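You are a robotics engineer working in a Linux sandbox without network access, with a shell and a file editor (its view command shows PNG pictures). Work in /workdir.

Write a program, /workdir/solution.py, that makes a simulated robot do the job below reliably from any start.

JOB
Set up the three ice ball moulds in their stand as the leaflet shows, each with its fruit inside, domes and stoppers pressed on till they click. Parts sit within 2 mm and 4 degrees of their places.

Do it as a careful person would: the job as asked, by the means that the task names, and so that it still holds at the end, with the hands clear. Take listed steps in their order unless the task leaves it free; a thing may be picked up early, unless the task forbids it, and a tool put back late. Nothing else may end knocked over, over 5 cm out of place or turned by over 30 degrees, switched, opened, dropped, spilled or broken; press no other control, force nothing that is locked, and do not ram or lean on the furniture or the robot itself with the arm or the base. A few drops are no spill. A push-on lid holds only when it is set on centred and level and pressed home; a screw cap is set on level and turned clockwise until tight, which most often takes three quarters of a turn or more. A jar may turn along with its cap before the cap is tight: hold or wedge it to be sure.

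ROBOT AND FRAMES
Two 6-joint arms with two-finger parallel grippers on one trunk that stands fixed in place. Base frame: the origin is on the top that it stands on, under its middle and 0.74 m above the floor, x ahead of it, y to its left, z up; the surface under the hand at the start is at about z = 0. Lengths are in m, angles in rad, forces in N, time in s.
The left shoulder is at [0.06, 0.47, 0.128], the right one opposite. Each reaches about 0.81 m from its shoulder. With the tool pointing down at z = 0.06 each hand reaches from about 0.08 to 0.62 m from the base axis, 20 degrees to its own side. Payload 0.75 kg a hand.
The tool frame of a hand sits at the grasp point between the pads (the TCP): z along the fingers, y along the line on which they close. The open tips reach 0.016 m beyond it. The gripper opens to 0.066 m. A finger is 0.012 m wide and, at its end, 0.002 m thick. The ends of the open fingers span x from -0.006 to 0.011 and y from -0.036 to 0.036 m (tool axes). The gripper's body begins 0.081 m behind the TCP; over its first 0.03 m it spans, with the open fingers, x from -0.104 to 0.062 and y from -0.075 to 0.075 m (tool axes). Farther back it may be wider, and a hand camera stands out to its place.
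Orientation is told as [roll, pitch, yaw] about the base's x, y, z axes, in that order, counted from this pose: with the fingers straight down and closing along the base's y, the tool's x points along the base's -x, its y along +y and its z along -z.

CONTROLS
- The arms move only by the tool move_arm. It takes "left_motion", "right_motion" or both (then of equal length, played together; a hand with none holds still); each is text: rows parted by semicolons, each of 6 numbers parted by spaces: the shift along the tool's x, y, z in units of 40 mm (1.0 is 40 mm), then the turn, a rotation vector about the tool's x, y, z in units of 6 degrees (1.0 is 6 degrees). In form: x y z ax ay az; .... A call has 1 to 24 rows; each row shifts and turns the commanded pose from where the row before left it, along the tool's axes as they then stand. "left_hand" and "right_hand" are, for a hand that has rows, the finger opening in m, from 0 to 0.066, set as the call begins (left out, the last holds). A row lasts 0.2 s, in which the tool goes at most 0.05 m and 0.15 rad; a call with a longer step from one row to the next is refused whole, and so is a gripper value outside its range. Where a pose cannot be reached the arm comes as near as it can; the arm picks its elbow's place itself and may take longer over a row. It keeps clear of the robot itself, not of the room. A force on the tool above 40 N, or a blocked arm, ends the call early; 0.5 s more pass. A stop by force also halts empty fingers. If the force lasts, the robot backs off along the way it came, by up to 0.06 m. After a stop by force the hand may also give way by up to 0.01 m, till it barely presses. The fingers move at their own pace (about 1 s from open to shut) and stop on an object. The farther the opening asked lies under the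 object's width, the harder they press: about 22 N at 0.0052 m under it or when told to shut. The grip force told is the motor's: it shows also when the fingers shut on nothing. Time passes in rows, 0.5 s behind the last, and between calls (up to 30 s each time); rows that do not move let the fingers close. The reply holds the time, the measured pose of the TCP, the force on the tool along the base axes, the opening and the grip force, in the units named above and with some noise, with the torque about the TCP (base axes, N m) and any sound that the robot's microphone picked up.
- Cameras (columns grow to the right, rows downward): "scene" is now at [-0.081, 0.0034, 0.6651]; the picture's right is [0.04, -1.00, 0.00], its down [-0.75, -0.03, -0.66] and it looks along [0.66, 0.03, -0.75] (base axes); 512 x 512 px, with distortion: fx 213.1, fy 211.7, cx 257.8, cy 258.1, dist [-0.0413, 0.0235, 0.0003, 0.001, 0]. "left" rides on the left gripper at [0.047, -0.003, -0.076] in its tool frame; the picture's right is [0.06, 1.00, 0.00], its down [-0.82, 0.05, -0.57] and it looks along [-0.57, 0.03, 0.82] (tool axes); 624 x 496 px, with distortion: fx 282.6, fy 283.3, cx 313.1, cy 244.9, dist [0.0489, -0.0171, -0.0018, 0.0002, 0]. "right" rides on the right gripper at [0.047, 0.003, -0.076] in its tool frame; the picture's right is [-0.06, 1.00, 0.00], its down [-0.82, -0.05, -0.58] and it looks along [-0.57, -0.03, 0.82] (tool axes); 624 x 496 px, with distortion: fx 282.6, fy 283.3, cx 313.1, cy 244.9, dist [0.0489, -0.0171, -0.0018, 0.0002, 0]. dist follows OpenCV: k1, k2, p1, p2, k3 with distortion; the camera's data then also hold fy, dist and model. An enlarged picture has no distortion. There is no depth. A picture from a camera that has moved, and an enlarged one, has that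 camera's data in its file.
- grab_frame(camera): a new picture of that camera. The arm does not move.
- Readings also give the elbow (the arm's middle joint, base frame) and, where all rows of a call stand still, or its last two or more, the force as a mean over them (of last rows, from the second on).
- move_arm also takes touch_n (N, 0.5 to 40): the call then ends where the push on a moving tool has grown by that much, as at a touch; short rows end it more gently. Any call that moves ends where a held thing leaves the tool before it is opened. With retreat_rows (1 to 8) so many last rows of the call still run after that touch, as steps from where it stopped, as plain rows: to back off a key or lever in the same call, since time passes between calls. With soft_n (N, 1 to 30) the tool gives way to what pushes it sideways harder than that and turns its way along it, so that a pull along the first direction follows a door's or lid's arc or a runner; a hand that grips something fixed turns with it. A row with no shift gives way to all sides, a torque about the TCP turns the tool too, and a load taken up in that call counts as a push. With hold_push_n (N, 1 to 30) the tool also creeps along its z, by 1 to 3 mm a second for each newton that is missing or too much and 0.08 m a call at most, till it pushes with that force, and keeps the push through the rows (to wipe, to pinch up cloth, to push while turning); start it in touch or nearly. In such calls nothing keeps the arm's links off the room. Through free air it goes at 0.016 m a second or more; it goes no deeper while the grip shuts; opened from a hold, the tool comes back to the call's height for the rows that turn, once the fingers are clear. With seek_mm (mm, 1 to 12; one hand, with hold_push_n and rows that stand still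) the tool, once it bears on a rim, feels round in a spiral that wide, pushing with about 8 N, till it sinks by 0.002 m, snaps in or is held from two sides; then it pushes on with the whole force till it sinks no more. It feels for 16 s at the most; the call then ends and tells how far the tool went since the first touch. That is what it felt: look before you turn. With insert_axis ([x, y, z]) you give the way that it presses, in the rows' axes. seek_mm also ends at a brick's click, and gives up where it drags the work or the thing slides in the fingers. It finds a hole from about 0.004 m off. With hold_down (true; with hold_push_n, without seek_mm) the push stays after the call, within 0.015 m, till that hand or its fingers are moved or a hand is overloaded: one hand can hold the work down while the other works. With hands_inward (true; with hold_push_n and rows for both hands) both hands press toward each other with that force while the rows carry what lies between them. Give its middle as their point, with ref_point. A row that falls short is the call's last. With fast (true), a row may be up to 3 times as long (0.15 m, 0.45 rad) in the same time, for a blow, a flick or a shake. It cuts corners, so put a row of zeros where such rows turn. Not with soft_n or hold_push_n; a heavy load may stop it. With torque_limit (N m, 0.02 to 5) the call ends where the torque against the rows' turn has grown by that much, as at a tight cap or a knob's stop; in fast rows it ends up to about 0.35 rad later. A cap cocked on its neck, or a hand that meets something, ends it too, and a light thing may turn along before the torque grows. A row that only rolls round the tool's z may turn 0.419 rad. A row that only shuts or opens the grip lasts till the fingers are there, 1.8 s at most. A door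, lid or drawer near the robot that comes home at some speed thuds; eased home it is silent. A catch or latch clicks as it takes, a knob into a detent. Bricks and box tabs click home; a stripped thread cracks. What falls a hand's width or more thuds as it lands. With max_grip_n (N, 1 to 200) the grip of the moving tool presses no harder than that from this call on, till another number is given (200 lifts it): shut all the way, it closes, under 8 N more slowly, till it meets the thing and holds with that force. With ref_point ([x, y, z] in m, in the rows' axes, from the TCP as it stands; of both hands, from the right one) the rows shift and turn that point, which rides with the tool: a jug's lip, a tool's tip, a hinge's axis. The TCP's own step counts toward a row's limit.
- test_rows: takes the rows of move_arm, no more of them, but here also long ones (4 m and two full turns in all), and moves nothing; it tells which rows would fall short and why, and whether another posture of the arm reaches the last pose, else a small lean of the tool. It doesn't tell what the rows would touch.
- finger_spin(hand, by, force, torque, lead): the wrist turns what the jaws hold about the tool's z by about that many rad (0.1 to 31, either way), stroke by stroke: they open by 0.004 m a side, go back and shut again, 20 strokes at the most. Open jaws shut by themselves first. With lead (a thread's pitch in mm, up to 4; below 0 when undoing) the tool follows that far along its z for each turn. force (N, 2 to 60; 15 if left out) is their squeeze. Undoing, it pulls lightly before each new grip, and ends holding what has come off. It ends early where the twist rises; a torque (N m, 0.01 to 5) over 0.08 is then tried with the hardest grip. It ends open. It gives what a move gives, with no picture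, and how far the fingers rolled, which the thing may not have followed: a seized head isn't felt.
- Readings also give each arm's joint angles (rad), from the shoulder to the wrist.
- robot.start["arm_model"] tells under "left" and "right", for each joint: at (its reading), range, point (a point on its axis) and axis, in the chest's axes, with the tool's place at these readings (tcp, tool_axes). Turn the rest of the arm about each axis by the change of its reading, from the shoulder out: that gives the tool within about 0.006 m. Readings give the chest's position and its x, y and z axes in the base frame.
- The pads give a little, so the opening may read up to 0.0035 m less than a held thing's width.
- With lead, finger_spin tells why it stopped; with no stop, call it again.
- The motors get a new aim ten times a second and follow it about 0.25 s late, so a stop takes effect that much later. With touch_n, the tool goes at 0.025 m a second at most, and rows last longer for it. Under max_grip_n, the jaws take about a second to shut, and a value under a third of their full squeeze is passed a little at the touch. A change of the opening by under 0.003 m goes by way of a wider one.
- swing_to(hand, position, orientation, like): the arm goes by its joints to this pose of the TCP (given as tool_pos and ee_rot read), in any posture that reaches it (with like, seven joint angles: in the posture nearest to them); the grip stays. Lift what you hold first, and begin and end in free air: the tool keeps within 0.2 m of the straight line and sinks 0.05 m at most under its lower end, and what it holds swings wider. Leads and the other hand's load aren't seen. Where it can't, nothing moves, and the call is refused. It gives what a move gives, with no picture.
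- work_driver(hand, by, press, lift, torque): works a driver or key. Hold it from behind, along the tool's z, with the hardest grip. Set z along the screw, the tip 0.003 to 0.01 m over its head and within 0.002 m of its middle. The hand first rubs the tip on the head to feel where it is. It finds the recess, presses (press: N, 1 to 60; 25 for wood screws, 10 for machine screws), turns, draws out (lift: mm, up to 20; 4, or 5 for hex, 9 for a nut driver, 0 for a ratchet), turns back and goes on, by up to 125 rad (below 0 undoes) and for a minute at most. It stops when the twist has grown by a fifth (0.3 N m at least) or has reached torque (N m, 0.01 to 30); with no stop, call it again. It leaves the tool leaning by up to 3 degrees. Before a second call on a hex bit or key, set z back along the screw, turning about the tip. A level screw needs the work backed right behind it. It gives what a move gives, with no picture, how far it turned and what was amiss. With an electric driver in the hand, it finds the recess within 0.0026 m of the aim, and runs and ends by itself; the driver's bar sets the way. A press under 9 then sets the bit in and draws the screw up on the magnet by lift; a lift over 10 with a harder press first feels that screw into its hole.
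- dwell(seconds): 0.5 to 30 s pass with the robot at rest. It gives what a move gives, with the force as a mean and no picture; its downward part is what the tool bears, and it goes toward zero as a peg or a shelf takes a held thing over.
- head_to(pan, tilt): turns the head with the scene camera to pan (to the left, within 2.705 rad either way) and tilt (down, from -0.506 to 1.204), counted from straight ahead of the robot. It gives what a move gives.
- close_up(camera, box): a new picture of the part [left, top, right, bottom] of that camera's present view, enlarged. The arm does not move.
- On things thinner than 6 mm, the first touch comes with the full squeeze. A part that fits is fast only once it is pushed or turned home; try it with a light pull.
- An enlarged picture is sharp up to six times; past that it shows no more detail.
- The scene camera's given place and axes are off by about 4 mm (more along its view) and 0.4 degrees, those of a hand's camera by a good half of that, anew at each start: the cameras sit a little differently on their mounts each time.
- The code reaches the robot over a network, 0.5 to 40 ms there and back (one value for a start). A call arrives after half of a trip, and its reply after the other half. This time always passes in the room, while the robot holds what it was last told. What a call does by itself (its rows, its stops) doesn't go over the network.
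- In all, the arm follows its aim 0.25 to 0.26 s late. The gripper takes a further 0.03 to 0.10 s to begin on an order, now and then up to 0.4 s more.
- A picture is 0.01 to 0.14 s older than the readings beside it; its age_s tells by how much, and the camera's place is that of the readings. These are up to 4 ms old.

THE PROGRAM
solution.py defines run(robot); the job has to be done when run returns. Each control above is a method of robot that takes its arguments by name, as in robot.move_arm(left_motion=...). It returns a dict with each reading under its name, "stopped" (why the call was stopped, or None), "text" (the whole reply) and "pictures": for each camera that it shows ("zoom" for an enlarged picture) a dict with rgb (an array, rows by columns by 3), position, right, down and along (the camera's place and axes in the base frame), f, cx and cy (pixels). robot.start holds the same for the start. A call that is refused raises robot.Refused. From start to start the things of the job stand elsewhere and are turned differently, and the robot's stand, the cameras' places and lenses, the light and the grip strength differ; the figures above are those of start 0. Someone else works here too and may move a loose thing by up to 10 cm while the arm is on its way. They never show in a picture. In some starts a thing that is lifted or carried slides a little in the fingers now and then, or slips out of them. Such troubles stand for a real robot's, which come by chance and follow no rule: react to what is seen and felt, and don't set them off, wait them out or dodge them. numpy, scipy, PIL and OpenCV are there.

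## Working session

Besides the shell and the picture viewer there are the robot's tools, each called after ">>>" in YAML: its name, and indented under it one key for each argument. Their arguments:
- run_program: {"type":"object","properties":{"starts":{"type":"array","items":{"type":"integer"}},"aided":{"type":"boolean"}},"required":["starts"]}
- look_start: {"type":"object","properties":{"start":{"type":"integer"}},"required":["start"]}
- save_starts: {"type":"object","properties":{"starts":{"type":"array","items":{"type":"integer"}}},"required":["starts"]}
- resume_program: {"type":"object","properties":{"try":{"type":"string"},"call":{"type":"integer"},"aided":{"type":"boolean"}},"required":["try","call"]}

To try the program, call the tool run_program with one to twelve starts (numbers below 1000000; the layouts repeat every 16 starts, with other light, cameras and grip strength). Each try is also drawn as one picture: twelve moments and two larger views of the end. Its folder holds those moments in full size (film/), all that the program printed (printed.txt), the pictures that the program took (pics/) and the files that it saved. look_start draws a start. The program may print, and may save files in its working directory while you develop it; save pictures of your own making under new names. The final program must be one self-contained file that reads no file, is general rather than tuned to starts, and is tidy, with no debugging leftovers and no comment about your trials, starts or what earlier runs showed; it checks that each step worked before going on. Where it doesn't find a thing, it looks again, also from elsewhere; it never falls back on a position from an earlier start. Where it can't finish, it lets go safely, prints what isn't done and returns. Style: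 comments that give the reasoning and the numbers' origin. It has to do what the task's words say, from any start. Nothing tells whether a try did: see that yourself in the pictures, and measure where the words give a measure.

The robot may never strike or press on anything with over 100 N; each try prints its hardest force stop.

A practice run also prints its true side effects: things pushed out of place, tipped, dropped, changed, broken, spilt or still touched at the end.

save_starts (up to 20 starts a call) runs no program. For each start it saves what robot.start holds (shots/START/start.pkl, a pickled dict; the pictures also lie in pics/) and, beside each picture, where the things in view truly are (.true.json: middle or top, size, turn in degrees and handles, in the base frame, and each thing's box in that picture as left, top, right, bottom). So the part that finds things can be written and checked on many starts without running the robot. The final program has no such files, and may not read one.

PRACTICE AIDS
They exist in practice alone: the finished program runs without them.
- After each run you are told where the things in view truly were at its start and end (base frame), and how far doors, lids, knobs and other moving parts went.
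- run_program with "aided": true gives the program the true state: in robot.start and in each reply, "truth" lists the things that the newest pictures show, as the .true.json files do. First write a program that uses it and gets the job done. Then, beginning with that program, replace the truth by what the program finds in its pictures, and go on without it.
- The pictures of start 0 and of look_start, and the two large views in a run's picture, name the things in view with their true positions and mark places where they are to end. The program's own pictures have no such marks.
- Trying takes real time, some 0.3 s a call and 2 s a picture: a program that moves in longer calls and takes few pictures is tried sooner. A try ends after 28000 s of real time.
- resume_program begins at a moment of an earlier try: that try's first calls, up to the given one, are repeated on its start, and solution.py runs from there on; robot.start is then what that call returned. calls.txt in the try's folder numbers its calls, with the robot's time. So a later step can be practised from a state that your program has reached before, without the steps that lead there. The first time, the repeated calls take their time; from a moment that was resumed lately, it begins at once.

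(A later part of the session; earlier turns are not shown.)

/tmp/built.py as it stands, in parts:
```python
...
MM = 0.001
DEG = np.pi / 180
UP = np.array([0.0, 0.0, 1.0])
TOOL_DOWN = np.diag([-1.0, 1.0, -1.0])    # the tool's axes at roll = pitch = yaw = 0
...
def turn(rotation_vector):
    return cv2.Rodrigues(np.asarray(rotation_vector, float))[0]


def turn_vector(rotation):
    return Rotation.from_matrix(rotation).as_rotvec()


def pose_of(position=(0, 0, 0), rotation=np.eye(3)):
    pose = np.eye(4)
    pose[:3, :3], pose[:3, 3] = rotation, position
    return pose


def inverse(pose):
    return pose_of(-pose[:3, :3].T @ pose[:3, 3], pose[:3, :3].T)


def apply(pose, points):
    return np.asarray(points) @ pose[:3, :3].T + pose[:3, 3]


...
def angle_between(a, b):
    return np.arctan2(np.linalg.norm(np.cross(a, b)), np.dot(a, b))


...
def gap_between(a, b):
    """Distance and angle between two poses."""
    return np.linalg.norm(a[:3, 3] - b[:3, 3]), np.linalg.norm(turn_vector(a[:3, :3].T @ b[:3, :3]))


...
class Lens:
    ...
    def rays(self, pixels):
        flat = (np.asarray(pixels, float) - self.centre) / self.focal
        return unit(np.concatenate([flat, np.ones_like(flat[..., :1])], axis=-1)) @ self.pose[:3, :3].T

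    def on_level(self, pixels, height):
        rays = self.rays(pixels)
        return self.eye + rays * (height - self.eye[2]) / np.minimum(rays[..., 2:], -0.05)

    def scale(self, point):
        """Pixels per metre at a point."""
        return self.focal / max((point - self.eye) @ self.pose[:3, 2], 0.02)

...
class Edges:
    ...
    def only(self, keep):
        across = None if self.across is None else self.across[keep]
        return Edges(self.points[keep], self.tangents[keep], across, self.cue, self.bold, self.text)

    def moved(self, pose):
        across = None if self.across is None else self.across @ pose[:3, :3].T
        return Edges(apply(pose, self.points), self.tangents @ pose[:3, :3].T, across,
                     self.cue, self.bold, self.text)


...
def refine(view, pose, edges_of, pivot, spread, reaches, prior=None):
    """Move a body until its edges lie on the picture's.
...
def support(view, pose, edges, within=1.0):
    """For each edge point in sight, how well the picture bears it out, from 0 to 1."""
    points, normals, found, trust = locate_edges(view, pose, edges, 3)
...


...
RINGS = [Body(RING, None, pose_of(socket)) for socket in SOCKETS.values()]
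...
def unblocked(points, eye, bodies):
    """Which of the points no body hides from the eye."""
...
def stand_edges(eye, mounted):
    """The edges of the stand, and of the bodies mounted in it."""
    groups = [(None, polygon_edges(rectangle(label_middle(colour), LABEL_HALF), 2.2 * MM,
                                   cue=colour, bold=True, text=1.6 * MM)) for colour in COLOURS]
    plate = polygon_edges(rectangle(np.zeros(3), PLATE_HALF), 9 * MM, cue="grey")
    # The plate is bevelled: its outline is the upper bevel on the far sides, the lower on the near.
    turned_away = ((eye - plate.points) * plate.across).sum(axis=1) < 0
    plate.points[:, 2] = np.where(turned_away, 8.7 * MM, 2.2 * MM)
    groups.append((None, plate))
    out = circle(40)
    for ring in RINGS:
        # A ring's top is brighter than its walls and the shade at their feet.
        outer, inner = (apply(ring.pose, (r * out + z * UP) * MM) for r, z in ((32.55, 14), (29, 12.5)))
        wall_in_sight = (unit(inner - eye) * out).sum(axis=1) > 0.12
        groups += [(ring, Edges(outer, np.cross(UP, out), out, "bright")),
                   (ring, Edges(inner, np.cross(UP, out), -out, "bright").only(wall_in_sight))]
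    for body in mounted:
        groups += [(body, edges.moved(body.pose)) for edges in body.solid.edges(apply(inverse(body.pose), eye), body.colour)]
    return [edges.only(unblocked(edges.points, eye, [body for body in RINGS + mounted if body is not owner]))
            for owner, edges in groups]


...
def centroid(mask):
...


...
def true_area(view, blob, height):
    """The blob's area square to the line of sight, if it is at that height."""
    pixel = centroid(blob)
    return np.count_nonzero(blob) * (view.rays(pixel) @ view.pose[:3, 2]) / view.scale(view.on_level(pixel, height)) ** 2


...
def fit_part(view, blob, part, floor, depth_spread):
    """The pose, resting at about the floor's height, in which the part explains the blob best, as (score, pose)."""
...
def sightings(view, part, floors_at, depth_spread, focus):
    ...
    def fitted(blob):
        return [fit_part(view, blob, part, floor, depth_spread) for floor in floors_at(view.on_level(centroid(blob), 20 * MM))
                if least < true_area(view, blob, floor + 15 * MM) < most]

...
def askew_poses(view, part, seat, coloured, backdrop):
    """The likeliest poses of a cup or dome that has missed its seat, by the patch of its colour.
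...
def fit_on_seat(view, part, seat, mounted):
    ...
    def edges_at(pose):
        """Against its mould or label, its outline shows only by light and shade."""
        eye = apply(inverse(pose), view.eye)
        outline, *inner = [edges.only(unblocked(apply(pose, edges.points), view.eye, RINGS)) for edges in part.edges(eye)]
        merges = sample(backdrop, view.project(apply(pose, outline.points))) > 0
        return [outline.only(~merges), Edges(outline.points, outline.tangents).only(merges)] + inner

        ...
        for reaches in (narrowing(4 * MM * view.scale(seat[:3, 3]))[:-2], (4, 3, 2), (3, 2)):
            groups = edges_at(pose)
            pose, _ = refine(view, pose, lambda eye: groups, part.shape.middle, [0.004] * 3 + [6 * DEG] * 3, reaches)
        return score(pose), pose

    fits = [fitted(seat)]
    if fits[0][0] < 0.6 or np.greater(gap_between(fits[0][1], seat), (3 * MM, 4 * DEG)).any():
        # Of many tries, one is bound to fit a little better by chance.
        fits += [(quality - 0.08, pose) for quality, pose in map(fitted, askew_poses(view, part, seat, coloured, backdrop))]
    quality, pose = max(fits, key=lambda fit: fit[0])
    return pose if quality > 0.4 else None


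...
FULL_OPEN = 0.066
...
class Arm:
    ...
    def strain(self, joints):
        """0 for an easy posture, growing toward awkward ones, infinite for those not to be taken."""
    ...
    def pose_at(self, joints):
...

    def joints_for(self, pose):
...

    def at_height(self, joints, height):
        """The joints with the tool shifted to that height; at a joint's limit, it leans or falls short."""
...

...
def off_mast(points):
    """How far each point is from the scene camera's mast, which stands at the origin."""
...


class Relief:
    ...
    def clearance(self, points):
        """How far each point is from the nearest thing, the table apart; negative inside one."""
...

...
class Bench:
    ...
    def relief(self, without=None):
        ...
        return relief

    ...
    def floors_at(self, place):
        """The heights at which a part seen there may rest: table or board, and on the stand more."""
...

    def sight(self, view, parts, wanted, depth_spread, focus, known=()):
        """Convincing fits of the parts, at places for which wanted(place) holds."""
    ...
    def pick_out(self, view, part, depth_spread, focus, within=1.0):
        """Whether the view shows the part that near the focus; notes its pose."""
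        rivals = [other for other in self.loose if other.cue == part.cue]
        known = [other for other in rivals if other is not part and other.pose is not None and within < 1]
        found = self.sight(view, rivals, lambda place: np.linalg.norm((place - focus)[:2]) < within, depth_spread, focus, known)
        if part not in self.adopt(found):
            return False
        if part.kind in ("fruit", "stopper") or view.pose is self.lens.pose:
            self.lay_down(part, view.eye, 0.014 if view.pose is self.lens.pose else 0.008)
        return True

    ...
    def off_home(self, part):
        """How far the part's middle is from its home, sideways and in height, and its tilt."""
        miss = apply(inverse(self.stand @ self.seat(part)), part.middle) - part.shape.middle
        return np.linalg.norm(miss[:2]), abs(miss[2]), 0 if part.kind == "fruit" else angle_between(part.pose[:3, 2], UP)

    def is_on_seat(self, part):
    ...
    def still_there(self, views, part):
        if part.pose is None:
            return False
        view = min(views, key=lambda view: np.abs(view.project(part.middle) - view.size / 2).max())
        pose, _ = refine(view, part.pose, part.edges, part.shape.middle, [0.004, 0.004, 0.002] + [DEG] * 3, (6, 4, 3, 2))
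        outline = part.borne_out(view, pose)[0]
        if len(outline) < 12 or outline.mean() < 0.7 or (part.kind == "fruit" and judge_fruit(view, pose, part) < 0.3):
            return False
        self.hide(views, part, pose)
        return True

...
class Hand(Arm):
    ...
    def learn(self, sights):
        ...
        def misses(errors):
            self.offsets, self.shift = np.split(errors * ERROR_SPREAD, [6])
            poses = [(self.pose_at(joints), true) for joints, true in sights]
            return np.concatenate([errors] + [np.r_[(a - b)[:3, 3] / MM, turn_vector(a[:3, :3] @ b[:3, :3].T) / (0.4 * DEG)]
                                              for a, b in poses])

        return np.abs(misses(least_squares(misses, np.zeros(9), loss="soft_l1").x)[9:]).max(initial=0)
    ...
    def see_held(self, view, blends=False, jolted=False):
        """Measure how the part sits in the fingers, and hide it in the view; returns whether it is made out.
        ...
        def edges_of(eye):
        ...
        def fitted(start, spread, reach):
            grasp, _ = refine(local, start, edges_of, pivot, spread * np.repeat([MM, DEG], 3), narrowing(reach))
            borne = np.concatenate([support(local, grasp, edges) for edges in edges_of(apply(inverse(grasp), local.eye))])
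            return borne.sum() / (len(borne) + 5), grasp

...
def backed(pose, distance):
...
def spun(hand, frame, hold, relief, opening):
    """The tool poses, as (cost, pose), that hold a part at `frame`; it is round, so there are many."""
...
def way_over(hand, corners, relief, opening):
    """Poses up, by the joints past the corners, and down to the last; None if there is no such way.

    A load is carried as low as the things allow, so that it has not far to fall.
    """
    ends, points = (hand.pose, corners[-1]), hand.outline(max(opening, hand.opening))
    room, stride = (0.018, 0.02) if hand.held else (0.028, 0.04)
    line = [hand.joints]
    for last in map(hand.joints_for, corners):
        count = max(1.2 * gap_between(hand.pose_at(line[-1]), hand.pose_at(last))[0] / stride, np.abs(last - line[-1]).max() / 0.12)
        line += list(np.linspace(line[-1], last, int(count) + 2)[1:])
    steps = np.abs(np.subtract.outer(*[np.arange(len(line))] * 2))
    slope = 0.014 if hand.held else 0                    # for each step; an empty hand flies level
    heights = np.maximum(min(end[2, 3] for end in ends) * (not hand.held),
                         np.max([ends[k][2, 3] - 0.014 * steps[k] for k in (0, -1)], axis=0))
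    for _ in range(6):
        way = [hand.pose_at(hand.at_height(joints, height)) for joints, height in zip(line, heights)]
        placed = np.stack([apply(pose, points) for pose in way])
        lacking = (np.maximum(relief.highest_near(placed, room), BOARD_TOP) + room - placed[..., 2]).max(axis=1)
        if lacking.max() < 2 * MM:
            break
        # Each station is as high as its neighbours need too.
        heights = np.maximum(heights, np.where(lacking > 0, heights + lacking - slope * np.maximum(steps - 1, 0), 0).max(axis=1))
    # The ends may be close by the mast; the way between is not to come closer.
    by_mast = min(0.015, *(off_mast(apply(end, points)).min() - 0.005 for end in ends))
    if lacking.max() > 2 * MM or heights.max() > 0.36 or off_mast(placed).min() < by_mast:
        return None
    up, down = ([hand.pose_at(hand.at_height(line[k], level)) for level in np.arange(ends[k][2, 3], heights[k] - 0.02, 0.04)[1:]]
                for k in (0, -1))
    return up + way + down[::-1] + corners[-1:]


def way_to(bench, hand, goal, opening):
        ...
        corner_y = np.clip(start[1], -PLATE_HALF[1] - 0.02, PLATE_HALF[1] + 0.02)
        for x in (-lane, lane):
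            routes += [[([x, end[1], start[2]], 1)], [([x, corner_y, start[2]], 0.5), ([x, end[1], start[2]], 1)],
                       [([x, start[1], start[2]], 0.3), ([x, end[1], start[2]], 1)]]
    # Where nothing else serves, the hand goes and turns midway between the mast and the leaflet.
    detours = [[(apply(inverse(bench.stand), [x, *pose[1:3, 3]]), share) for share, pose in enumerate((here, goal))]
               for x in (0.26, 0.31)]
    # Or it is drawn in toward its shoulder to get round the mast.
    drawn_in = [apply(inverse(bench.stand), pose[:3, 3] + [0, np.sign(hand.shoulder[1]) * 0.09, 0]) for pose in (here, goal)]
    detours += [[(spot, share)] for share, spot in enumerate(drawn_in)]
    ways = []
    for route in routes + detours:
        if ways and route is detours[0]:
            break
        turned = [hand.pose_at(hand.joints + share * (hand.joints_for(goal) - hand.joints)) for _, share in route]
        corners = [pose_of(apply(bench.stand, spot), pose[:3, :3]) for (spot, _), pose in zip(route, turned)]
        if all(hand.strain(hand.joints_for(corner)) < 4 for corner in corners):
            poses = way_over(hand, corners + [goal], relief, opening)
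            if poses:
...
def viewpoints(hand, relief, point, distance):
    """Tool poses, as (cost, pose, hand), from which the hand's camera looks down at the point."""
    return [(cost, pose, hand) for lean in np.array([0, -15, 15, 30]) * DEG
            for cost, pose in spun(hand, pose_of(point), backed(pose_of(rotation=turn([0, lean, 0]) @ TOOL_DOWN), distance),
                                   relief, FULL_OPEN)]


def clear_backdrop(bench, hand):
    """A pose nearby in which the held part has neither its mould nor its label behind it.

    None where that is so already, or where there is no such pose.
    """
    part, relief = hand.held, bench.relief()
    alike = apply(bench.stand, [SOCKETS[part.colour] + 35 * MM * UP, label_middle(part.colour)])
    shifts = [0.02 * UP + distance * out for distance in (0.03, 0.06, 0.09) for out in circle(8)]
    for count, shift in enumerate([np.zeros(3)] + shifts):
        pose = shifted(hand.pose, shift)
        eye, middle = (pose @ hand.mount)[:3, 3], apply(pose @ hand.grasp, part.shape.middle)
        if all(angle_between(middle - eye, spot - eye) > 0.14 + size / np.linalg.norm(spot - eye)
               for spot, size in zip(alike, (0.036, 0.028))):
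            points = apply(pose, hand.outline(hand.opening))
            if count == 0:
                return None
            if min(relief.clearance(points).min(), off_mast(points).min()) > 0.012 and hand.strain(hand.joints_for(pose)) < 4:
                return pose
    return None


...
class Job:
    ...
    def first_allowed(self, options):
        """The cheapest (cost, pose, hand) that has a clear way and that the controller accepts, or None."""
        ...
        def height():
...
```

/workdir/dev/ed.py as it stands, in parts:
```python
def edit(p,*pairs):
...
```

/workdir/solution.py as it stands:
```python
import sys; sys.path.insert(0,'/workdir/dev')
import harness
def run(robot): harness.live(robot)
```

```bash
cd /workdir/dev/src; cat g_job.py
```

```text
# ---------------------------------------------------------------- the job

ATTEMPTS = 9                              # for each part, set-downs on the way included
AWKWARD = 4                               # the cost of a plan that tilts the hand far or sets the part down


class Job:
    def __init__(self, robot):
        self.robot, self.bench = robot, Bench(robot)
        self.hands = [Hand(robot, side) for side in ("left", "right")]
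        # The last two come from a picture that shows too little for a fit.
        self.setbacks = (Trouble, robot.Refused, ValueError, cv2.error)

    # -- getting about

    def make_room(self, hand):
        for other in self.hands:
            if other is not hand:
                self.park(other)

    def first_allowed(self, options):
        """The cheapest (cost, pose, hand) that has a clear way and that the controller accepts, or None."""
        for cost, pose, hand in sorted(options, key=lambda option: option[0]):
            if cost < MOST_COST and not hand.was_refused(pose):
                self.make_room(hand)
                hover = backed(pose, HOVER)
                if way_to(self.bench, hand, hover, 0 if hand.held else FULL_OPEN) and hand.allows([hover, pose]):
                    return cost, pose, hand
                hand.refused.append(pose)
                dbg('  refused', hand.side, cost, hand.joints_for(pose))  #DBG
        return None

    def go(self, hand, goal, opening=None):
        self.make_room(hand)
        self.move(hand, goal, opening)

    def move(self, hand, goal, opening=None):
        if not hand.exact:
            clear = hand.pose_at(hand.at_height(hand.joints, hand.pose[2, 3] + 0.03))
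            with contextlib.suppress(Trouble):
                hand.follow([clear])
            hand.swing(clear)
        way = way_to(self.bench, hand, goal, opening or 0)
        if way is None:
            raise Trouble(f"the {hand.side} hand has no clear way")
        hand.follow(way, stride=0.025 if hand.held else 0.045, opening=opening)

    def park(self, hand):
        if gap_between(hand.pose, hand.rest)[0] > 0.05:
            self.move(hand, hand.rest)

    def calibrate(self, hand):
        """Learn the arm's reading errors from pictures of the stand, taken in several postures."""
        bench, sights = self.bench, []
        hand.align_camera()
        side = np.sign(hand.shoulder[1])
        x = max(0, 0.21 - bench.stand[0, 3])      # the gripper's body has to pass the mast
        for y, height, roll in ((0.07, 0.13, 0), (0.0, 0.11, 1.4), (0.06, 0.09, -1.4), (0.0, 0.12, -2.6),
                                (0.03, 0.1, 0.7), (0.05, 0.11, -0.7), (0.03, 0.12, 2.4), (0.0, 0.14, -2.0)):
            joints = hand.joints_for(pose_of(apply(bench.stand, [x, side * y, height]), TOOL_DOWN))
            pose = hand.pose_at(np.r_[joints[:5], roll])
            try:
                self.go(hand, pose)
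                hand.settle(pose, -UP)
            except Trouble as trouble:  #DBG
                dbg('cal skip', trouble)  #DBG
                continue  #DBG
            except Trouble:
                continue
            seen, quality = fit_stand_widely(hand.look(), bench.stand, bench.mounted())
            dbg('cal', hand.side, quality, (seen - bench.stand)[:3, 3] / MM, turn_vector(seen[:3, :3] @ bench.stand[:3, :3].T) / DEG)  #DBG
            if quality > 0.4:
                sights.append((hand.joints, bench.stand @ inverse(seen) @ hand.pose))
                if hand.learn(sights) < 3 and len(sights) >= 4:
                    dbg('  learnt', hand.learn(sights), hand.offsets * 1000, hand.shift / MM)  #DBG
                    hand.calibrated = True
                    return
        hand.learn([])
        raise Trouble(f"the {hand.side} camera does not make out the stand")

    # -- finding a part

    def look_at(self, point, distance, unlike=None):
        """Bring a hand's camera over the point, from another side than the pose `unlike`."""
        relief = self.bench.relief()
        options = [option for hand in self.hands for option in viewpoints(hand, relief, point, distance)]
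        choice = self.first_allowed([(cost + 2 * (unlike is not None and pose[:3, 0] @ unlike[:3, 0] > -0.3), pose, hand)
                                     for cost, pose, hand in options])
        if choice:
            self.go(choice[2], choice[1], FULL_OPEN)
            return choice[2]
        return None

    def look_in_seat(self, part):
        """Look from close by whether the part is in or on its seat, which the scene camera tells poorly."""
        bench = self.bench
        elsewhere = None if bench.is_on_seat(part) else part.pose
        hand = self.look_at(apply(bench.stand @ bench.seat(part), UP * part.shape.height), HOVER)
        if not (hand and bench.inspect(hand.look(), part)):
            part.pose = elsewhere

    def search(self, part):
        """Whether a part that the survey missed is found in enlarged pictures, or by the hands."""
        bench = self.bench
        last = bench.stand[:3, 3] if part.lost_at is None else part.lost_at * [1, 1, 0]
        for hand in self.hands:
            self.park(hand)
        tiles = [np.array([x, y, 0]) for x in (0.1, 0.3, 0.5) for y in np.arange(-0.5, 0.6, 0.2)]
        tiles.sort(key=lambda tile: np.linalg.norm(tile - last))
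        for tile in [last] + tiles:
            view = bench.scene_view(rectangle(tile, (0.13, 0.13)))
            if bench.pick_out(view, part, 0.005, tile):
                return True
        self.look_in_seat(part)
        if part.pose is not None:
            return True
        pose = None
        for spot in [last, last] + [apply(bench.stand, [0.02, y, 0]) for y in (0.04, -0.04) * 2] + tiles:
            with contextlib.suppress(Trouble):        # a place that the arm does not get to is left out
                hand = self.look_at(spot, 0.16, pose)
                if hand:
                    pose = hand.pose
                    if bench.pick_out(hand.look(), part, 0.008, spot):
                        return True
        return False

    def spot(self, hand, part):
        """Find the part anew with the hand's camera."""
        bench, expected = self.bench, part.middle
        if bench.is_on_seat(part):
            found = bench.inspect(hand.look(), part)
        else:
            view = hand.look(NEAR_VIEW)
            found = bench.pick_out(view, part, 0.008, expected, 0.04)
            if found:  #DBG
                dbg('  spot', (part.middle - expected) / MM, angle_between(part.pose[:3, 2], UP) / DEG)  #DBG
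                show(view, [(part.pose, part.edges(apply(inverse(part.pose), view.eye)))])  #DBG
        if not found:
            part.pose, part.lost_at = None, expected
            part.missed_at.append(expected)
            part.grasps.append(hand.pose)
            raise Trouble(f"the {part.name} is not where it was seen")

    # -- taking it

    def hover_over(self, part):
        """Bring the best placed hand over the part; returns it and its pose for the grasp."""
        looking = None
        for _ in range(6):
            options = []
            for hand in self.hands:
                for cost, pose, _ in pick_options(self.bench, hand, part):
                    if looking:           # changing hand or posture has to be worth it
                        cost += 0.5 * gap_between(pose, hand.pose)[1] if hand is looking else 1.5
                    cost += sum(gap_between(pose, tried)[1] < 25 * DEG for tried in part.grasps)
                    options.append((cost, pose, hand))
            if not looking and cheapest(options) > AWKWARD:
                # Before going to such lengths, make sure from above how it lies.
                looking = self.look_at(part.middle, HOVER + part.shape.height / 2, (part.grasps or [None])[-1])
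                if looking:
                    self.spot(looking, part)
                    continue
            choice = self.first_allowed(options)
            if choice is None:
                part.snags += 1
                raise Trouble(f"no hand gets at the {part.name}")
            cost, pose, hand = choice
            dbg(' plan', hand.side, cost, 'tilt', angle_between(pose[:3, 2], -UP) / DEG, 'lean', angle_between(pose[:3, 2], -squared(part)[:3, 2]) / DEG, hand.joints_for(pose))  #DBG
            shift, angle = gap_between(hand.pose, backed(pose, HOVER))
            if hand is looking and shift < 0.025 and angle < 18 * DEG:
                part.grasps.append(pose)
                return hand, pose
            self.go(hand, backed(pose, HOVER), FULL_OPEN)
            self.spot(hand, part)
            looking = hand
        raise Trouble(f"the {part.name} looks different from each side")

    def pick(self, part):
        """Close a hand on the part; returns that hand."""
        hand, pose = self.hover_over(part)
        point = UP * part.grip.height
        # Line up with the fingertips just short of the part, and check once more where it lies.
        short = TIPS[2] - np.vstack(part.shape.placed(inverse(pose) @ part.pose))[:, 2].min() + 6 * MM
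        for _ in range(5):
            hand.settle(backed(pose, short), pose[:3, 2], opening=take_width(part))
            if self.bench.is_on_seat(part):       # there it merges with its mould from so near
                break
            view, before = hand.look(NEAR_VIEW), squared(part)
            part.pose, _ = refine(view, before, part.edges, point, [0.003, 0.003, 0.001] + [3 * DEG] * 3, narrowing(12))
            show(view, [(part.pose, part.edges(apply(inverse(part.pose), view.eye)))])  #DBG
            outline = part.borne_out(view, part.pose)[0]
            if outline.sum() < 0.4 * len(outline) + 3:
                part.pose, part.lost_at = None, part.middle
                raise Trouble(f"the {part.name} has moved")
            pose = shifted(pose, apply(part.pose, point) - apply(before, point))
            miss = apply(inverse(hand.pose), backed(pose, short)[:3, 3])
            dbg('  near', outline.mean(), (apply(part.pose, point) - apply(before, point)) / MM, 'miss', miss / MM)  #DBG
            # Along the line on which they close, the pads will centre it.
            if (np.abs(miss[:2]) < [1.7 * MM, min(2.6 * MM, part.grip.play / 3)]).all():
                break
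        # Whatever happens from here on, the part has to be looked for again.
        lying, part.pose, part.lost_at = squared(part), None, part.middle
        stopped = hand.slide(pose, touch_n=12)
        dbg('  down', stopped, apply(inverse(hand.pose), pose[:3, 3]) / MM, hand.force)  #DBG
        if stopped:
            part.snags += 1
            raise Trouble(f"the fingers met something at the {part.name}")
        hand.grip(0, max_grip_n=8 if part.kind == "fruit" else 200)
        dbg('  width', hand.opening / MM, part.grip.width / MM)  #DBG
        if not -4.5 * MM < hand.opening - part.grip.width < 1.5 * MM:
            part.snags += 1
            hand.grip(take_width(part))
            raise Trouble(f"the fingers did not close on the {part.name}")
        # The pads have centred it between them.
        grasp = inverse(hand.pose) @ lying
        rotation = turn_onto(grasp[:3, 2], grasp[:3, 2] * [1, 0, 1]) @ grasp[:3, :3]
        hand.held, hand.grasp = part, pose_of(apply(grasp, point) * [1, 0, 1] - rotation @ point, rotation)
        return hand

    # -- setting it in

    def let_go(self, hand, opening, way_out):
        hand.held.lost_at, hand.held = hand.pose[:3, 3], None
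        hand.grip(opening)
        hand.follow([shifted(hand.pose, distance * way_out) for distance in (0.025, HOVER)], stride=0.02)

    def line_up(self, hand, pose, wary):
        """Hold the part just over its seat, true to the stand as the hand's camera sees it.

        Returns the tool's pose with the part home and the direction in; None if the grasp is in doubt.
        """
        bench, part = self.bench, hand.held
        entry, stand = ENTRY[part.kind], bench.stand
        for attempt in range(7):
            gap = 4 * MM if attempt else 16 * MM
            hand.settle(shifted(pose, stand[:3, 2] * (entry + gap)), -stand[:3, 2])
            view = hand.look()
            if not hand.see_held(view, blends=part.kind == "stopper") and (wary and not attempt or part.kind != "stopper"):
                return None
            stand, _, quality = fit_stand(view, stand, bench.mounted(), [0.003] * 3 + [0.012] * 3, 0.004)
            show(view, [(stand, stand_edges(apply(inverse(stand), view.eye), bench.mounted()))], same=True)  #DBG
            if quality < 0.35:
                raise Trouble("the stand is not where it was seen")
            seat, now = stand @ bench.seat(part), hand.pose @ hand.grasp
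            if part.kind == "fruit":
                foot = apply(now, part.shape.middle) - UP * part.shape.radius
                tilt, home = 0, shifted(now, seat[:3, 3] - foot)
            else:
                foot, tilt = now[:3, 3], angle_between(now[:3, 2], seat[:3, 2])
                home = pose_of(seat[:3, 3], turn_onto(now[:3, 2], seat[:3, 2]) @ now[:3, :3])
            pose, miss = home @ inverse(hand.grasp), apply(inverse(seat), foot)
            dbg('  line', quality, (apply(stand, SOCKETS[part.colour]) - apply(bench.stand, SOCKETS[part.colour])) / MM, turn_vector(stand[:3, :3] @ bench.stand[:3, :3].T) / DEG, 'miss', (miss - UP * (entry + gap)) / MM, tilt / DEG)  #DBG
            # The chamfers take up 2.3 mm (stopper) to 3.5 mm (dome); the way in adds about one.
            leeway = (0.8 if part.kind == "stopper" else 1.2) + 0.15 * attempt
            if attempt and np.linalg.norm(miss[:2]) < leeway * MM and tilt < 2 * DEG:
                return pose, -stand[:3, 2]
        raise Trouble(f"the {part.name} does not come true over its seat")

    def press(self, hand, pose, way_in):
        """Push the held part in until a cup has arrived or the others click; returns whether so."""
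        part, clicks = hand.held, hand.clicks

        def height():
            return (pose - hand.pose)[:3, 3] @ way_in

        def is_home():
            # A cup that is caught on its socket's rim stands 11 mm high or more.
            return hand.clicks > clicks or part.kind == "cup" and height() < 5.5 * MM

        try:
            # The arm is soft: each millimetre that it is held up adds about a newton.
            for aim in np.arange(ENTRY[part.kind] - 3 * MM, -6.5 * MM, -4 * MM):
                stopped = hand.slide(shifted(pose, -way_in * aim), stride=0.003)
                dbg('   press', aim / MM, stopped, (hand.pose - pose)[:3, 3] / MM, hand.force, is_home())  #DBG
                if stopped or hand.clicks > clicks or height() > aim + 4 * MM or part.kind == "cup" and height() < 1.5 * MM:
                    break
            # Silicone clings to a chamfer, and more force would only rock the part in the pads.
            for force in (10, 16):
                if not is_home():
                    hand.seek(way_in, force)
                    dbg('   seek', force, (hand.pose - pose)[:3, 3] / MM, hand.force, is_home(), self.robot.log[-1][2]['stopped'])  #DBG
        finally:
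            part.clicked = hand.clicks > clicks
        return is_home()

    def check_hold(self, hand, jolted):
        """Measure how the part sits in the fingers; a stopper has to be seen against another colour."""
        if hand.held.kind == "stopper":
            pose = clear_backdrop(self.bench, hand)
            if pose is not None:
                self.go(hand, pose)
        if not hand.see_held(hand.look(), jolted=jolted):
            raise Trouble(f"the {hand.held.name} cannot be made out in the hand")

    def set_in(self, hand, pose, wary):
        """One go at setting the held part in; returns whether it has gone in and been let go."""
        part = hand.held
        self.go(hand, shifted(pose, UP * (ENTRY[part.kind] + 22 * MM)))
        lined_up = self.line_up(hand, pose, wary)
        if lined_up is None:
            return False
        pose, way_in = lined_up
        if part.kind == "fruit":
            # The fingers fit into the cup until the fruit is 12 mm over the bowl's bottom.
            hand.slide(shifted(pose, -way_in * 12 * MM))
            self.let_go(hand, part.grip.width + EASE, -way_in)
            hand.grip(FULL_OPEN)
        elif self.press(hand, pose, way_in):
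            self.let_go(hand, open_width(part), -hand.pose[:3, 2])
        else:
            hand.slide(shifted(pose, -way_in * (ENTRY[part.kind] + 16 * MM)))
        return hand.held is None

    def set_down(self, hand):
        """Set the held part down on a free spot, from where the next grasp can take it home."""
        part = hand.held
        choice = self.first_allowed(relay_options(self.bench, self.bench.relief(), hand, self.hands))
        dbg(' relay', choice and (choice[0], choice[1][:3, 3]))  #DBG
        if choice is None:
            raise Trouble(f"there is nowhere to set the {part.name} down")
        lying = choice[1] @ hand.grasp
        self.go(hand, shifted(choice[1], 0.025 * UP))
        hand.see_held(hand.look())
        pose = lying @ inverse(hand.grasp)
        hand.settle(shifted(pose, 0.01 * UP), -UP)
        hand.slide(shifted(pose, -2 * MM * UP), stride=0.003)
        dbg('  set down', (hand.pose - pose)[:3, 3] / MM, hand.force)  #DBG
        self.let_go(hand, open_width(part), -hand.pose[:3, 2])

    def deliver(self, hand):
        """Take the held part to its seat, if this hand can; returns whether it is in place."""
        bench, part = self.bench, hand.held
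        hand.follow([shifted(hand.pose, 0.025 * UP)], stride=0.015)
        for attempt in range(3):
            self.check_hold(hand, jolted=attempt > 0)
            relief = bench.relief()
            options = [option for hold in holds_of(hand) for option in seat_options(bench, relief, hand, part, hold)]
            choice = self.first_allowed([option for option in options if option[0] < RELAY_COST + 1])
            dbg(' seat', cheapest(options), choice and hand.joints_for(choice[1]))  #DBG
            if choice is None:
                self.set_down(hand)
                return False
            if self.set_in(hand, choice[1], wary=attempt == 0):
                dbg(bench.inspect(hand.look(), part)) if part.clicked else 0  #DBG
                return part.clicked or bench.inspect(hand.look(), part) and bench.is_home(part)
        if part.kind in JOINED:
            bench.doubt(bench.cup_of(part))
        raise Trouble(f"the {part.name} does not go in")

    def mount(self, part):
        """One attempt to get the part home, from wherever it is; returns whether it is there."""
        bench = self.bench
        if part.clicked:                  # in an attempt that was cut short afterwards
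            return True
        if bench.may_be_on_seat(part):
            self.look_in_seat(part)
        if part.pose is None and not self.search(part):
            raise Trouble(f"the {part.name} is nowhere to be seen")
        return part.kind in ("cup", "fruit") and bench.is_home(part) or self.deliver(self.pick(part))

    # -- the whole

    def clear_away(self):
        """Put down what is held, and park both hands."""
        for hand in self.hands:
            if hand.held:
                try:
                    self.set_down(hand)
                except self.setbacks:
                    if hand.held:         # lower it onto whatever lies beneath
                        relief, points = self.bench.relief(), apply(hand.pose, hand.outline(hand.opening))
                        drop = min(point[2] - relief.height_at(point) for point in points)
                        hand.slide(shifted(hand.pose, -UP * max(0, drop - 2 * MM)))
                        self.let_go(hand, open_width(hand.held), UP)
        for hand in self.hands:
            self.park(hand)

    def prepare(self):
        """Clear the view, look the table over, and calibrate the arms the first time."""
        self.clear_away()
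        self.bench.survey()
        for hand in self.hands:
            if not hand.calibrated:
                self.calibrate(hand)

    def do(self):
        """Work through the parts in the leaflet's order: cups, fruit, domes, stoppers."""
        bench, attempts = self.bench, collections.Counter()
        for hand in self.hands:
            hand.swing(hand.rest)
        while attempts[None] < ATTEMPTS:
            part = None
            try:
                self.prepare()
                part = next((part for part in bench.loose if bench.is_due(part) and attempts[part] < ATTEMPTS), None)
                if part is None:
                    return
                dbg('==', part.name)  #DBG
                if self.mount(part):
                    bench.count_in(part)
                    continue
            except self.setbacks as trouble:
                print(f"Looking again: {trouble}.")
                dbg('!!', trouble if isinstance(trouble, Trouble) else 'EXC ' + __import__('traceback').format_exc().replace('\n', '|')[-600:])  #DBG
            attempts[part] += 1


def run(robot):
    job = Job(robot)
    try:
        job.do()
    finally:
        try:
            job.clear_away()
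        except job.setbacks as trouble:
            print(f"The hands are not parked: {trouble}.")
        missing = [part.name for part in job.bench.loose]
        print("Not in place: " + ", ".join(missing) + "." if missing else "All three moulds are set up.")
```

```bash
cd /workdir/dev; cat ed.py; cat build.py; cat > /tmp/wrap.py <<'EOF'
from ed import edit
edit('b_vision2.py',
("""        groups += [(body, edges.moved(body.pose)) for edges in body.solid.edges(apply(inverse(body.pose), eye), body.colour)]
""","""        groups += [(body, edges.moved(body.pose))
                   for edges in body.solid.edges(apply(inverse(body.pose), eye), body.colour)]
"""),
("""    return np.count_nonzero(blob) * (view.rays(pixel) @ view.pose[:3, 2]) / view.scale(view.on_level(pixel, height)) ** 2
""","""    slant = view.rays(pixel) @ view.pose[:3, 2]
    return np.count_nonzero(blob) * slant / view.scale(view.on_level(pixel, height)) ** 2
"""),
("""        return [fit_part(view, blob, part, floor, depth_spread) for floor in floors_at(view.on_level(centroid(blob), 20 * MM))
""","""        floors = floors_at(view.on_level(centroid(blob), 20 * MM))
        return [fit_part(view, blob, part, floor, depth_spread) for floor in floors
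"""),
("""        outline, *inner = [edges.only(unblocked(apply(pose, edges.points), view.eye, RINGS)) for edges in part.edges(eye)]
""","""        outline, *inner = [edges.only(unblocked(apply(pose, edges.points), view.eye, RINGS))
                           for edges in part.edges(eye)]
"""),
("""        fits += [(quality - 0.08, pose) for quality, pose in map(fitted, askew_poses(view, part, seat, coloured, backdrop))]
""","""        askew = askew_poses(view, part, seat, coloured, backdrop)
        fits += [(quality - 0.08, pose) for quality, pose in map(fitted, askew)]
"""))
edit('d_bench.py',
("""        found = self.sight(view, rivals, lambda place: np.linalg.norm((place - focus)[:2]) < within, depth_spread, focus, known)
""","""        found = self.sight(view, rivals, lambda place: np.linalg.norm((place - focus)[:2]) < within,
                           depth_spread, focus, known)
"""),
("""        return np.linalg.norm(miss[:2]), abs(miss[2]), 0 if part.kind == "fruit" else angle_between(part.pose[:3, 2], UP)
""","""        tilt = 0 if part.kind == "fruit" else angle_between(part.pose[:3, 2], UP)
        return np.linalg.norm(miss[:2]), abs(miss[2]), tilt
"""),
("""        pose, _ = refine(view, part.pose, part.edges, part.shape.middle, [0.004, 0.004, 0.002] + [DEG] * 3, (6, 4, 3, 2))
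""","""        spread = [0.004, 0.004, 0.002] + [DEG] * 3
        pose, _ = refine(view, part.pose, part.edges, part.shape.middle, spread, (6, 4, 3, 2))
"""))
edit('e_hand.py',
("""            return np.concatenate([errors] + [np.r_[(a - b)[:3, 3] / MM, turn_vector(a[:3, :3] @ b[:3, :3].T) / (0.4 * DEG)]
                                              for a, b in poses])
""","""            gaps = [np.r_[(a - b)[:3, 3] / MM, turn_vector(a[:3, :3] @ b[:3, :3].T) / (0.4 * DEG)] for a, b in poses]
            return np.concatenate([errors] + gaps)
"""),
("""            borne = np.concatenate([support(local, grasp, edges) for edges in edges_of(apply(inverse(grasp), local.eye))])
""","""            groups = edges_of(apply(inverse(grasp), local.eye))
            borne = np.concatenate([support(local, grasp, edges) for edges in groups])
"""))
edit('f_plan.py',
("""        count = max(1.2 * gap_between(hand.pose_at(line[-1]), hand.pose_at(last))[0] / stride, np.abs(last - line[-1]).max() / 0.12)
""","""        distance = gap_between(hand.pose_at(line[-1]), hand.pose_at(last))[0]
        count = max(1.2 * distance / stride, np.abs(last - line[-1]).max() / 0.12)
"""),
("""        heights = np.maximum(heights, np.where(lacking > 0, heights + lacking - slope * np.maximum(steps - 1, 0), 0).max(axis=1))
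""","""        needed = np.where(lacking > 0, heights + lacking - slope * np.maximum(steps - 1, 0), 0)
        heights = np.maximum(heights, needed.max(axis=1))
"""),
("""    up, down = ([hand.pose_at(hand.at_height(line[k], level)) for level in np.arange(ends[k][2, 3], heights[k] - 0.02, 0.04)[1:]]
                for k in (0, -1))
""","""    up, down = ([hand.pose_at(hand.at_height(line[k], level))
                 for level in np.arange(ends[k][2, 3], heights[k] - 0.02, 0.04)[1:]] for k in (0, -1))
"""),
("""    drawn_in = [apply(inverse(bench.stand), pose[:3, 3] + [0, np.sign(hand.shoulder[1]) * 0.09, 0]) for pose in (here, goal)]
    detours += [[(spot, share)] for share, spot in enumerate(drawn_in)]
""","""    inward = np.array([0, np.sign(hand.shoulder[1]) * 0.09, 0])
    detours += [[(apply(inverse(bench.stand), pose[:3, 3] + inward), share)] for share, pose in enumerate((here, goal))]
"""),
("""    return [(cost, pose, hand) for lean in np.array([0, -15, 15, 30]) * DEG
            for cost, pose in spun(hand, pose_of(point), backed(pose_of(rotation=turn([0, lean, 0]) @ TOOL_DOWN), distance),
                                   relief, FULL_OPEN)]
""","""    holds = [backed(pose_of(rotation=turn([0, lean * DEG, 0]) @ TOOL_DOWN), distance) for lean in (0, -15, 15, 30)]
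    return [(cost, pose, hand) for hold in holds for cost, pose in spun(hand, pose_of(point), hold, relief, FULL_OPEN)]
"""),
("""            if min(relief.clearance(points).min(), off_mast(points).min()) > 0.012 and hand.strain(hand.joints_for(pose)) < 4:
""","""            room = min(relief.clearance(points).min(), off_mast(points).min())
            if room > 0.012 and hand.strain(hand.joints_for(pose)) < 4:
"""))
edit('g_job.py',
("""        choice = self.first_allowed([(cost + 2 * (unlike is not None and pose[:3, 0] @ unlike[:3, 0] > -0.3), pose, hand)
                                     for cost, pose, hand in options])
""","""        if unlike is not None:
            options = [(cost + 2 * (pose[:3, 0] @ unlike[:3, 0] > -0.3), pose, hand) for cost, pose, hand in options]
        choice = self.first_allowed(options)
"""),
("""            if not hand.see_held(view, blends=part.kind == "stopper") and (wary and not attempt or part.kind != "stopper"):
""","""            blends = part.kind == "stopper"
            if not hand.see_held(view, blends) and (wary and not attempt or not blends):
"""),
("""                if stopped or hand.clicks > clicks or height() > aim + 4 * MM or part.kind == "cup" and height() < 1.5 * MM:
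""","""                arrived = hand.clicks > clicks or part.kind == "cup" and height() < 1.5 * MM
                if stopped or arrived or height() > aim + 4 * MM:
"""))
EOF
PYTHONPATH=. python3 /tmp/wrap.py; cd /workdir; python3 dev/build.py /tmp/built.py; python3 dev/lint.py; head -50 /tmp/built.py
```

```text
def edit(p,*pairs):
    p='/workdir/dev/src/'+p; s=open(p).read()
    for a,b in pairs:
        if isinstance(a,tuple):
            i=s.index(a[0]); j=s.index(a[1],i) if a[1] else len(s); s=s[:i]+b+s[j:]
        else:
            assert a in s,a; s=s.replace(a,b)
    open(p,'w').write(s)
import glob,re,ast,sys
head='''"""Set up three ice ball moulds in their stand: cups, fruit, domes, stoppers.

The scene camera finds the stand and the parts by fitting their shapes to its pictures. The arms'
readings are some millimetres and degrees off, so each grasp and each insertion is lined up by the
hand's own camera. A cup or a fruit counts as in place when it is seen there, a dome or a stopper
when it has clicked. After every step, and after any mishap, the table is looked over again.
"""
'''
text=head+''.join(open(f).read() for f in sorted(glob.glob('/workdir/dev/src/*.py')))
lines=[l for l in text.split('\n') if not l.rstrip().endswith('#DBG')]
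text='\n'.join(lines)
text=re.sub(r'\n+(# -{20,})',r'\n\n\n\1',text)
ast.parse(text); assert 'dbg(' not in text and 'show(' not in text
open(sys.argv[1] if len(sys.argv)>1 else '/workdir/solution.py','w').write(text)
print(len(text.split('\n')),'lines; over 120:',sum(len(l)>120 for l in text.split('\n')))
2235 lines; over 120: 0
undefined set()
"""Set up three ice ball moulds in their stand: cups, fruit, domes, stoppers.

The scene camera finds the stand and the parts by fitting their shapes to its pictures. The arms'
readings are some millimetres and degrees off, so each grasp and each insertion is lined up by the
hand's own camera. A cup or a fruit counts as in place when it is seen there, a dome or a stopper
when it has clicked. After every step, and after any mishap, the table is looked over again.
"""
import collections
import contextlib
import copy
import itertools

import cv2
import numpy as np
from scipy.optimize import least_squares
from scipy.spatial.transform import Rotation

MM = 0.001
DEG = np.pi / 180
UP = np.array([0.0, 0.0, 1.0])
TOOL_DOWN = np.diag([-1.0, 1.0, -1.0])    # the tool's axes at roll = pitch = yaw = 0


class Trouble(Exception):
    """A step did not work; the caller looks again and retries."""


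# ---------------------------------------------------------------- poses (4 x 4, base frame)

def unit(vector):
    vector = np.asarray(vector, float)
    return vector / np.maximum(np.linalg.norm(vector, axis=-1, keepdims=True), 1e-12)


def turn(rotation_vector):
    return cv2.Rodrigues(np.asarray(rotation_vector, float))[0]


def turn_vector(rotation):
    return Rotation.from_matrix(rotation).as_rotvec()


def pose_of(position=(0, 0, 0), rotation=np.eye(3)):
    pose = np.eye(4)
    pose[:3, :3], pose[:3, 3] = rotation, position
    return pose


def inverse(pose):
    return pose_of(-pose[:3, :3].T @ pose[:3, 3], pose[:3, :3].T)
```

```bash
cd /workdir; python3 dev/build.py; cp -r dev/src dev/src_034; nproc
```

```text
2235 lines; over 120: 0
2
```

>>> run_program:
  starts: [104,101,114,107]

```text
start 104: the program ran to its end; ended at 648 s after 453 calls; force stops 0; side effects: none; picture: runs/034_start104/film.png
truly, at the start (base frame, m): mould cup middle [0.19, 0.362, 0.018], turned -66.0 degrees; cherry middle [0.437, 0.437, 0.011], turned -17.0 degrees; mould cup middle [0.421, 0.266, 0.029], turned 70.0 degrees; melon ball middle [0.198, 0.266, 0.012], turned 62.0 degrees; mould cup middle [0.27, 0.424, 0.029], turned -92.0 degrees; green grape middle [0.4, 0.074, 0.01], turned 167.0 degrees; mould dome middle [0.212, -0.252, 0.028], turned -14.0 degrees; mould stopper middle [0.175, 0.088, 0.012], turned 149.0 degrees; mould dome middle [0.396, -0.042, 0.021], turned -157.0 degrees; mould stopper middle [0.425, -0.116, 0.012], turned 14.0 degrees; mould dome middle [0.394, -0.32, 0.032], turned 68.0 degrees; mould stopper middle [0.428, 0.023, 0.012], turned 174.0 degrees; ice mould stand middle [0.28, 0.05, 0.012], turned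 -90.0 degrees; dome board middle [0.332, -0.244, 0.01], turned -104.0 degrees; fruit board middle [0.325, 0.318, 0.007], turned -90.0 degrees; ice ball moulds leaflet middle [0.578, 0.034, 0.133], turned -90.0 degrees
truly, at the end (base frame, m): mould cup middle [0.285, 0.126, 0.028], turned -126.0 degrees; mould cup middle [0.285, 0.05, 0.028], turned 57.0 degrees; melon ball middle [0.284, 0.05, 0.028], turned 2.0 degrees; mould cup middle [0.285, -0.026, 0.028], turned -147.0 degrees; green grape middle [0.284, -0.025, 0.026], turned -172.0 degrees; mould dome middle [0.285, 0.126, 0.06], turned -120.0 degrees; mould stopper middle [0.285, 0.126, 0.083], turned 163.0 degrees; mould dome middle [0.285, 0.05, 0.06], turned -142.0 degrees; mould stopper middle [0.285, 0.05, 0.083], turned 73.0 degrees; mould dome middle [0.285, -0.026, 0.06], turned 124.0 degrees; mould stopper middle [0.285, -0.026, 0.083], turned -157.0 degrees; fruit board middle [0.325, 0.318, 0.007], turned -90.0 degrees; dome board middle [0.332, -0.244, 0.01], turned -104.0 degrees; checked tea towel middle [0.267, 0.699, 0.019], its own corners [[0.354, 0.665, 0.01], [0.28, 0.741, 0.001], [0.174, 0.782, 0.001], [0.284, 0.634, 0.042]], 20% lying open; cocktail napkin middle [0.105, 0.698, 0.015], its own corners [[0.082, 0.72, 0.004], [0.071, 0.82, 0.001], [0.094, 0.636, 0.033], [0.187, 0.652, 0.001]], 32% lying open
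All three moulds are set up.

start 101: the program ran to its end; ended at 525 s after 387 calls; force stops 0; side effects: none; picture: runs/034_start101/film.png
truly, at the start (base frame, m): mould cup middle [0.207, 0.253, 0.023], turned -145.0 degrees; cherry middle [0.239, 0.36, 0.022], turned -9.0 degrees; mould cup middle [0.272, 0.473, 0.018], turned -34.0 degrees; melon ball middle [0.202, 0.104, 0.012], turned 73.0 degrees; mould cup middle [0.315, 0.231, 0.029], turned 144.0 degrees; green grape middle [0.183, 0.17, 0.01], turned 103.0 degrees; mould dome middle [0.4, -0.364, 0.028], turned -151.0 degrees; mould stopper middle [0.241, -0.11, 0.012], turned 43.0 degrees; mould dome middle [0.407, -0.236, 0.032], turned 63.0 degrees; mould stopper middle [0.193, -0.017, 0.012], turned 166.0 degrees; mould dome middle [0.207, -0.219, 0.021], turned 64.0 degrees; mould stopper middle [0.366, 0.062, 0.012], turned 79.0 degrees; ice mould stand middle [0.28, 0.05, 0.012], turned -90.0 degrees; dome board middle [0.341, -0.238, 0.01], turned -93.0 degrees; fruit board middle [0.336, 0.308, 0.007], turned -93.0 degrees; ice ball moulds leaflet middle [0.613, 0.082, 0.133], turned -90.0 degrees
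truly, at the end (base frame, m): mould cup middle [0.285, 0.126, 0.028], turned -72.0 degrees; cherry middle [0.285, 0.127, 0.027], turned 6.0 degrees; mould cup middle [0.285, 0.05, 0.028], turned -139.0 degrees; mould cup middle [0.285, -0.026, 0.028], turned 144.0 degrees; mould dome middle [0.285, 0.126, 0.06], turned 19.0 degrees; mould stopper middle [0.285, 0.126, 0.083], turned 42.0 degrees; mould dome middle [0.285, 0.05, 0.06], turned 107.0 degrees; mould stopper middle [0.285, 0.05, 0.083], turned -119.0 degrees; mould dome middle [0.285, -0.026, 0.06], turned 63.0 degrees; mould stopper middle [0.285, -0.026, 0.083], turned 122.0 degrees; fruit board middle [0.337, 0.308, 0.007], turned -93.0 degrees; dome board middle [0.341, -0.238, 0.01], turned -93.0 degrees; checked tea towel middle [0.267, 0.7, 0.019], its own corners [[0.354, 0.665, 0.01], [0.28, 0.741, 0.001], [0.174, 0.782, 0.001], [0.284, 0.634, 0.042]], 20% lying open; cocktail napkin middle [0.105, 0.698, 0.015], its own corners [[0.082, 0.72, 0.004], [0.071, 0.82, 0.001], [0.094, 0.636, 0.033], [0.187, 0.652, 0.001]], 32% lying open
All three moulds are set up.

start 114: the program ran to its end; ended at 586 s after 411 calls; force stops 0; side effects: none; picture: runs/034_start114/film.png
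truly, at the start (base frame, m): mould cup middle [0.211, 0.279, 0.026], turned -91.0 degrees; cherry middle [0.321, 0.343, 0.022], turned 35.0 degrees; mould cup middle [0.399, 0.121, 0.018], turned -32.0 degrees; melon ball middle [0.315, 0.281, 0.023], turned -96.0 degrees; mould cup middle [0.413, 0.474, 0.018], turned 62.0 degrees; green grape middle [0.191, 0.207, 0.01], turned 12.0 degrees; mould dome middle [0.214, -0.322, 0.032], turned -14.0 degrees; mould stopper middle [0.221, -0.193, 0.023], turned 82.0 degrees; mould dome middle [0.304, -0.319, 0.032], turned -144.0 degrees; mould stopper middle [0.416, -0.275, 0.009], turned -98.0 degrees; mould dome middle [0.183, 0.022, 0.021], turned -76.0 degrees; mould stopper middle [0.447, -0.174, 0.012], turned -155.0 degrees; ice mould stand middle [0.28, 0.05, 0.012], turned -90.0 degrees; dome board middle [0.3, -0.227, 0.01], turned -97.0 degrees; ice ball moulds leaflet middle [0.562, 0.08, 0.133], turned -89.0 degrees; fruit board middle [0.325, 0.318, 0.007], turned -90.0 degrees
truly, at the end (base frame, m): mould cup middle [0.285, 0.126, 0.028], turned -137.0 degrees; cherry middle [0.285, 0.126, 0.027], turned 3.0 degrees; mould cup middle [0.285, 0.051, 0.028], turned -17.0 degrees; melon ball middle [0.285, 0.051, 0.028], turned -112.0 degrees; mould cup middle [0.285, -0.025, 0.028], turned -30.0 degrees; mould dome middle [0.285, 0.126, 0.06], turned -8.0 degrees; mould stopper middle [0.285, 0.126, 0.083], turned -25.0 degrees; mould dome middle [0.285, 0.051, 0.06], turned -114.0 degrees; mould stopper middle [0.285, 0.051, 0.083], turned 91.0 degrees; mould dome middle [0.285, -0.025, 0.06], turned -82.0 degrees; mould stopper middle [0.285, -0.025, 0.083], turned -49.0 degrees; fruit board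 middle [0.325, 0.318, 0.007], turned -90.0 degrees; dome board middle [0.3, -0.227, 0.01], turned -97.0 degrees; checked tea towel middle [0.267, 0.699, 0.019], its own corners [[0.354, 0.665, 0.01], [0.28, 0.741, 0.001], [0.174, 0.782, 0.001], [0.284, 0.634, 0.042]], 20% lying open; cocktail napkin middle [0.105, 0.698, 0.015], its own corners [[0.082, 0.72, 0.004], [0.071, 0.82, 0.001], [0.094, 0.636, 0.033], [0.187, 0.652, 0.001]], 32% lying open; ice ball moulds leaflet middle [0.562, 0.08, 0.133], turned -89.0 degrees
All three moulds are set up.

start 107: the program ran to its end; ended at 533 s after 395 calls; force stops 0; side effects: none; picture: runs/034_start107/film.png
truly, at the start (base frame, m): mould cup middle [0.143, 0.349, 0.018], turned -16.0 degrees; cherry middle [0.399, 0.408, 0.011], turned -19.0 degrees; mould cup middle [0.241, 0.44, 0.026], turned -141.0 degrees; melon ball middle [0.191, 0.182, 0.012], turned -174.0 degrees; mould cup middle [0.35, 0.069, 0.018], turned 53.0 degrees; green grape middle [0.139, 0.27, 0.01], turned -71.0 degrees; mould dome middle [0.382, -0.325, 0.027], turned 19.0 degrees; mould stopper middle [0.225, -0.358, 0.012], turned 41.0 degrees; mould dome middle [0.121, -0.092, 0.021], turned -146.0 degrees; mould stopper middle [0.222, -0.115, 0.023], turned 38.0 degrees; mould dome middle [0.275, -0.181, 0.032], turned -172.0 degrees; mould stopper middle [0.294, -0.281, 0.023], turned -127.0 degrees; ice mould stand middle [0.23, 0.05, 0.012], turned -90.0 degrees; dome board middle [0.275, -0.218, 0.01], turned -90.0 degrees; ice ball moulds leaflet middle [0.514, 0.045, 0.133], turned -93.0 degrees; fruit board middle [0.275, 0.318, 0.007], turned -90.0 degrees
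truly, at the end (base frame, m): mould cup middle [0.235, 0.127, 0.028], turned -16.0 degrees; cherry middle [0.235, 0.126, 0.027], turned -80.0 degrees; mould cup middle [0.235, 0.051, 0.028], turned 72.0 degrees; mould cup middle [0.235, -0.025, 0.028], turned 82.0 degrees; mould dome middle [0.235, 0.127, 0.06], turned 108.0 degrees; mould stopper middle [0.235, 0.127, 0.083], turned -3.0 degrees; mould dome middle [0.235, 0.051, 0.06], turned -145.0 degrees; mould stopper middle [0.235, 0.051, 0.083], turned 62.0 degrees; mould dome middle [0.235, -0.025, 0.06], turned -157.0 degrees; mould stopper middle [0.235, -0.025, 0.083], turned -82.0 degrees; fruit board middle [0.275, 0.318, 0.007], turned -90.0 degrees; dome board middle [0.275, -0.218, 0.01], turned -90.0 degrees; checked tea towel middle [0.217, 0.699, 0.019], its own corners [[0.304, 0.665, 0.01], [0.23, 0.741, 0.001], [0.124, 0.782, 0.001], [0.234, 0.634, 0.042]], 20% lying open
Looking again: the pink stopper has moved.
All three moulds are set up.
```

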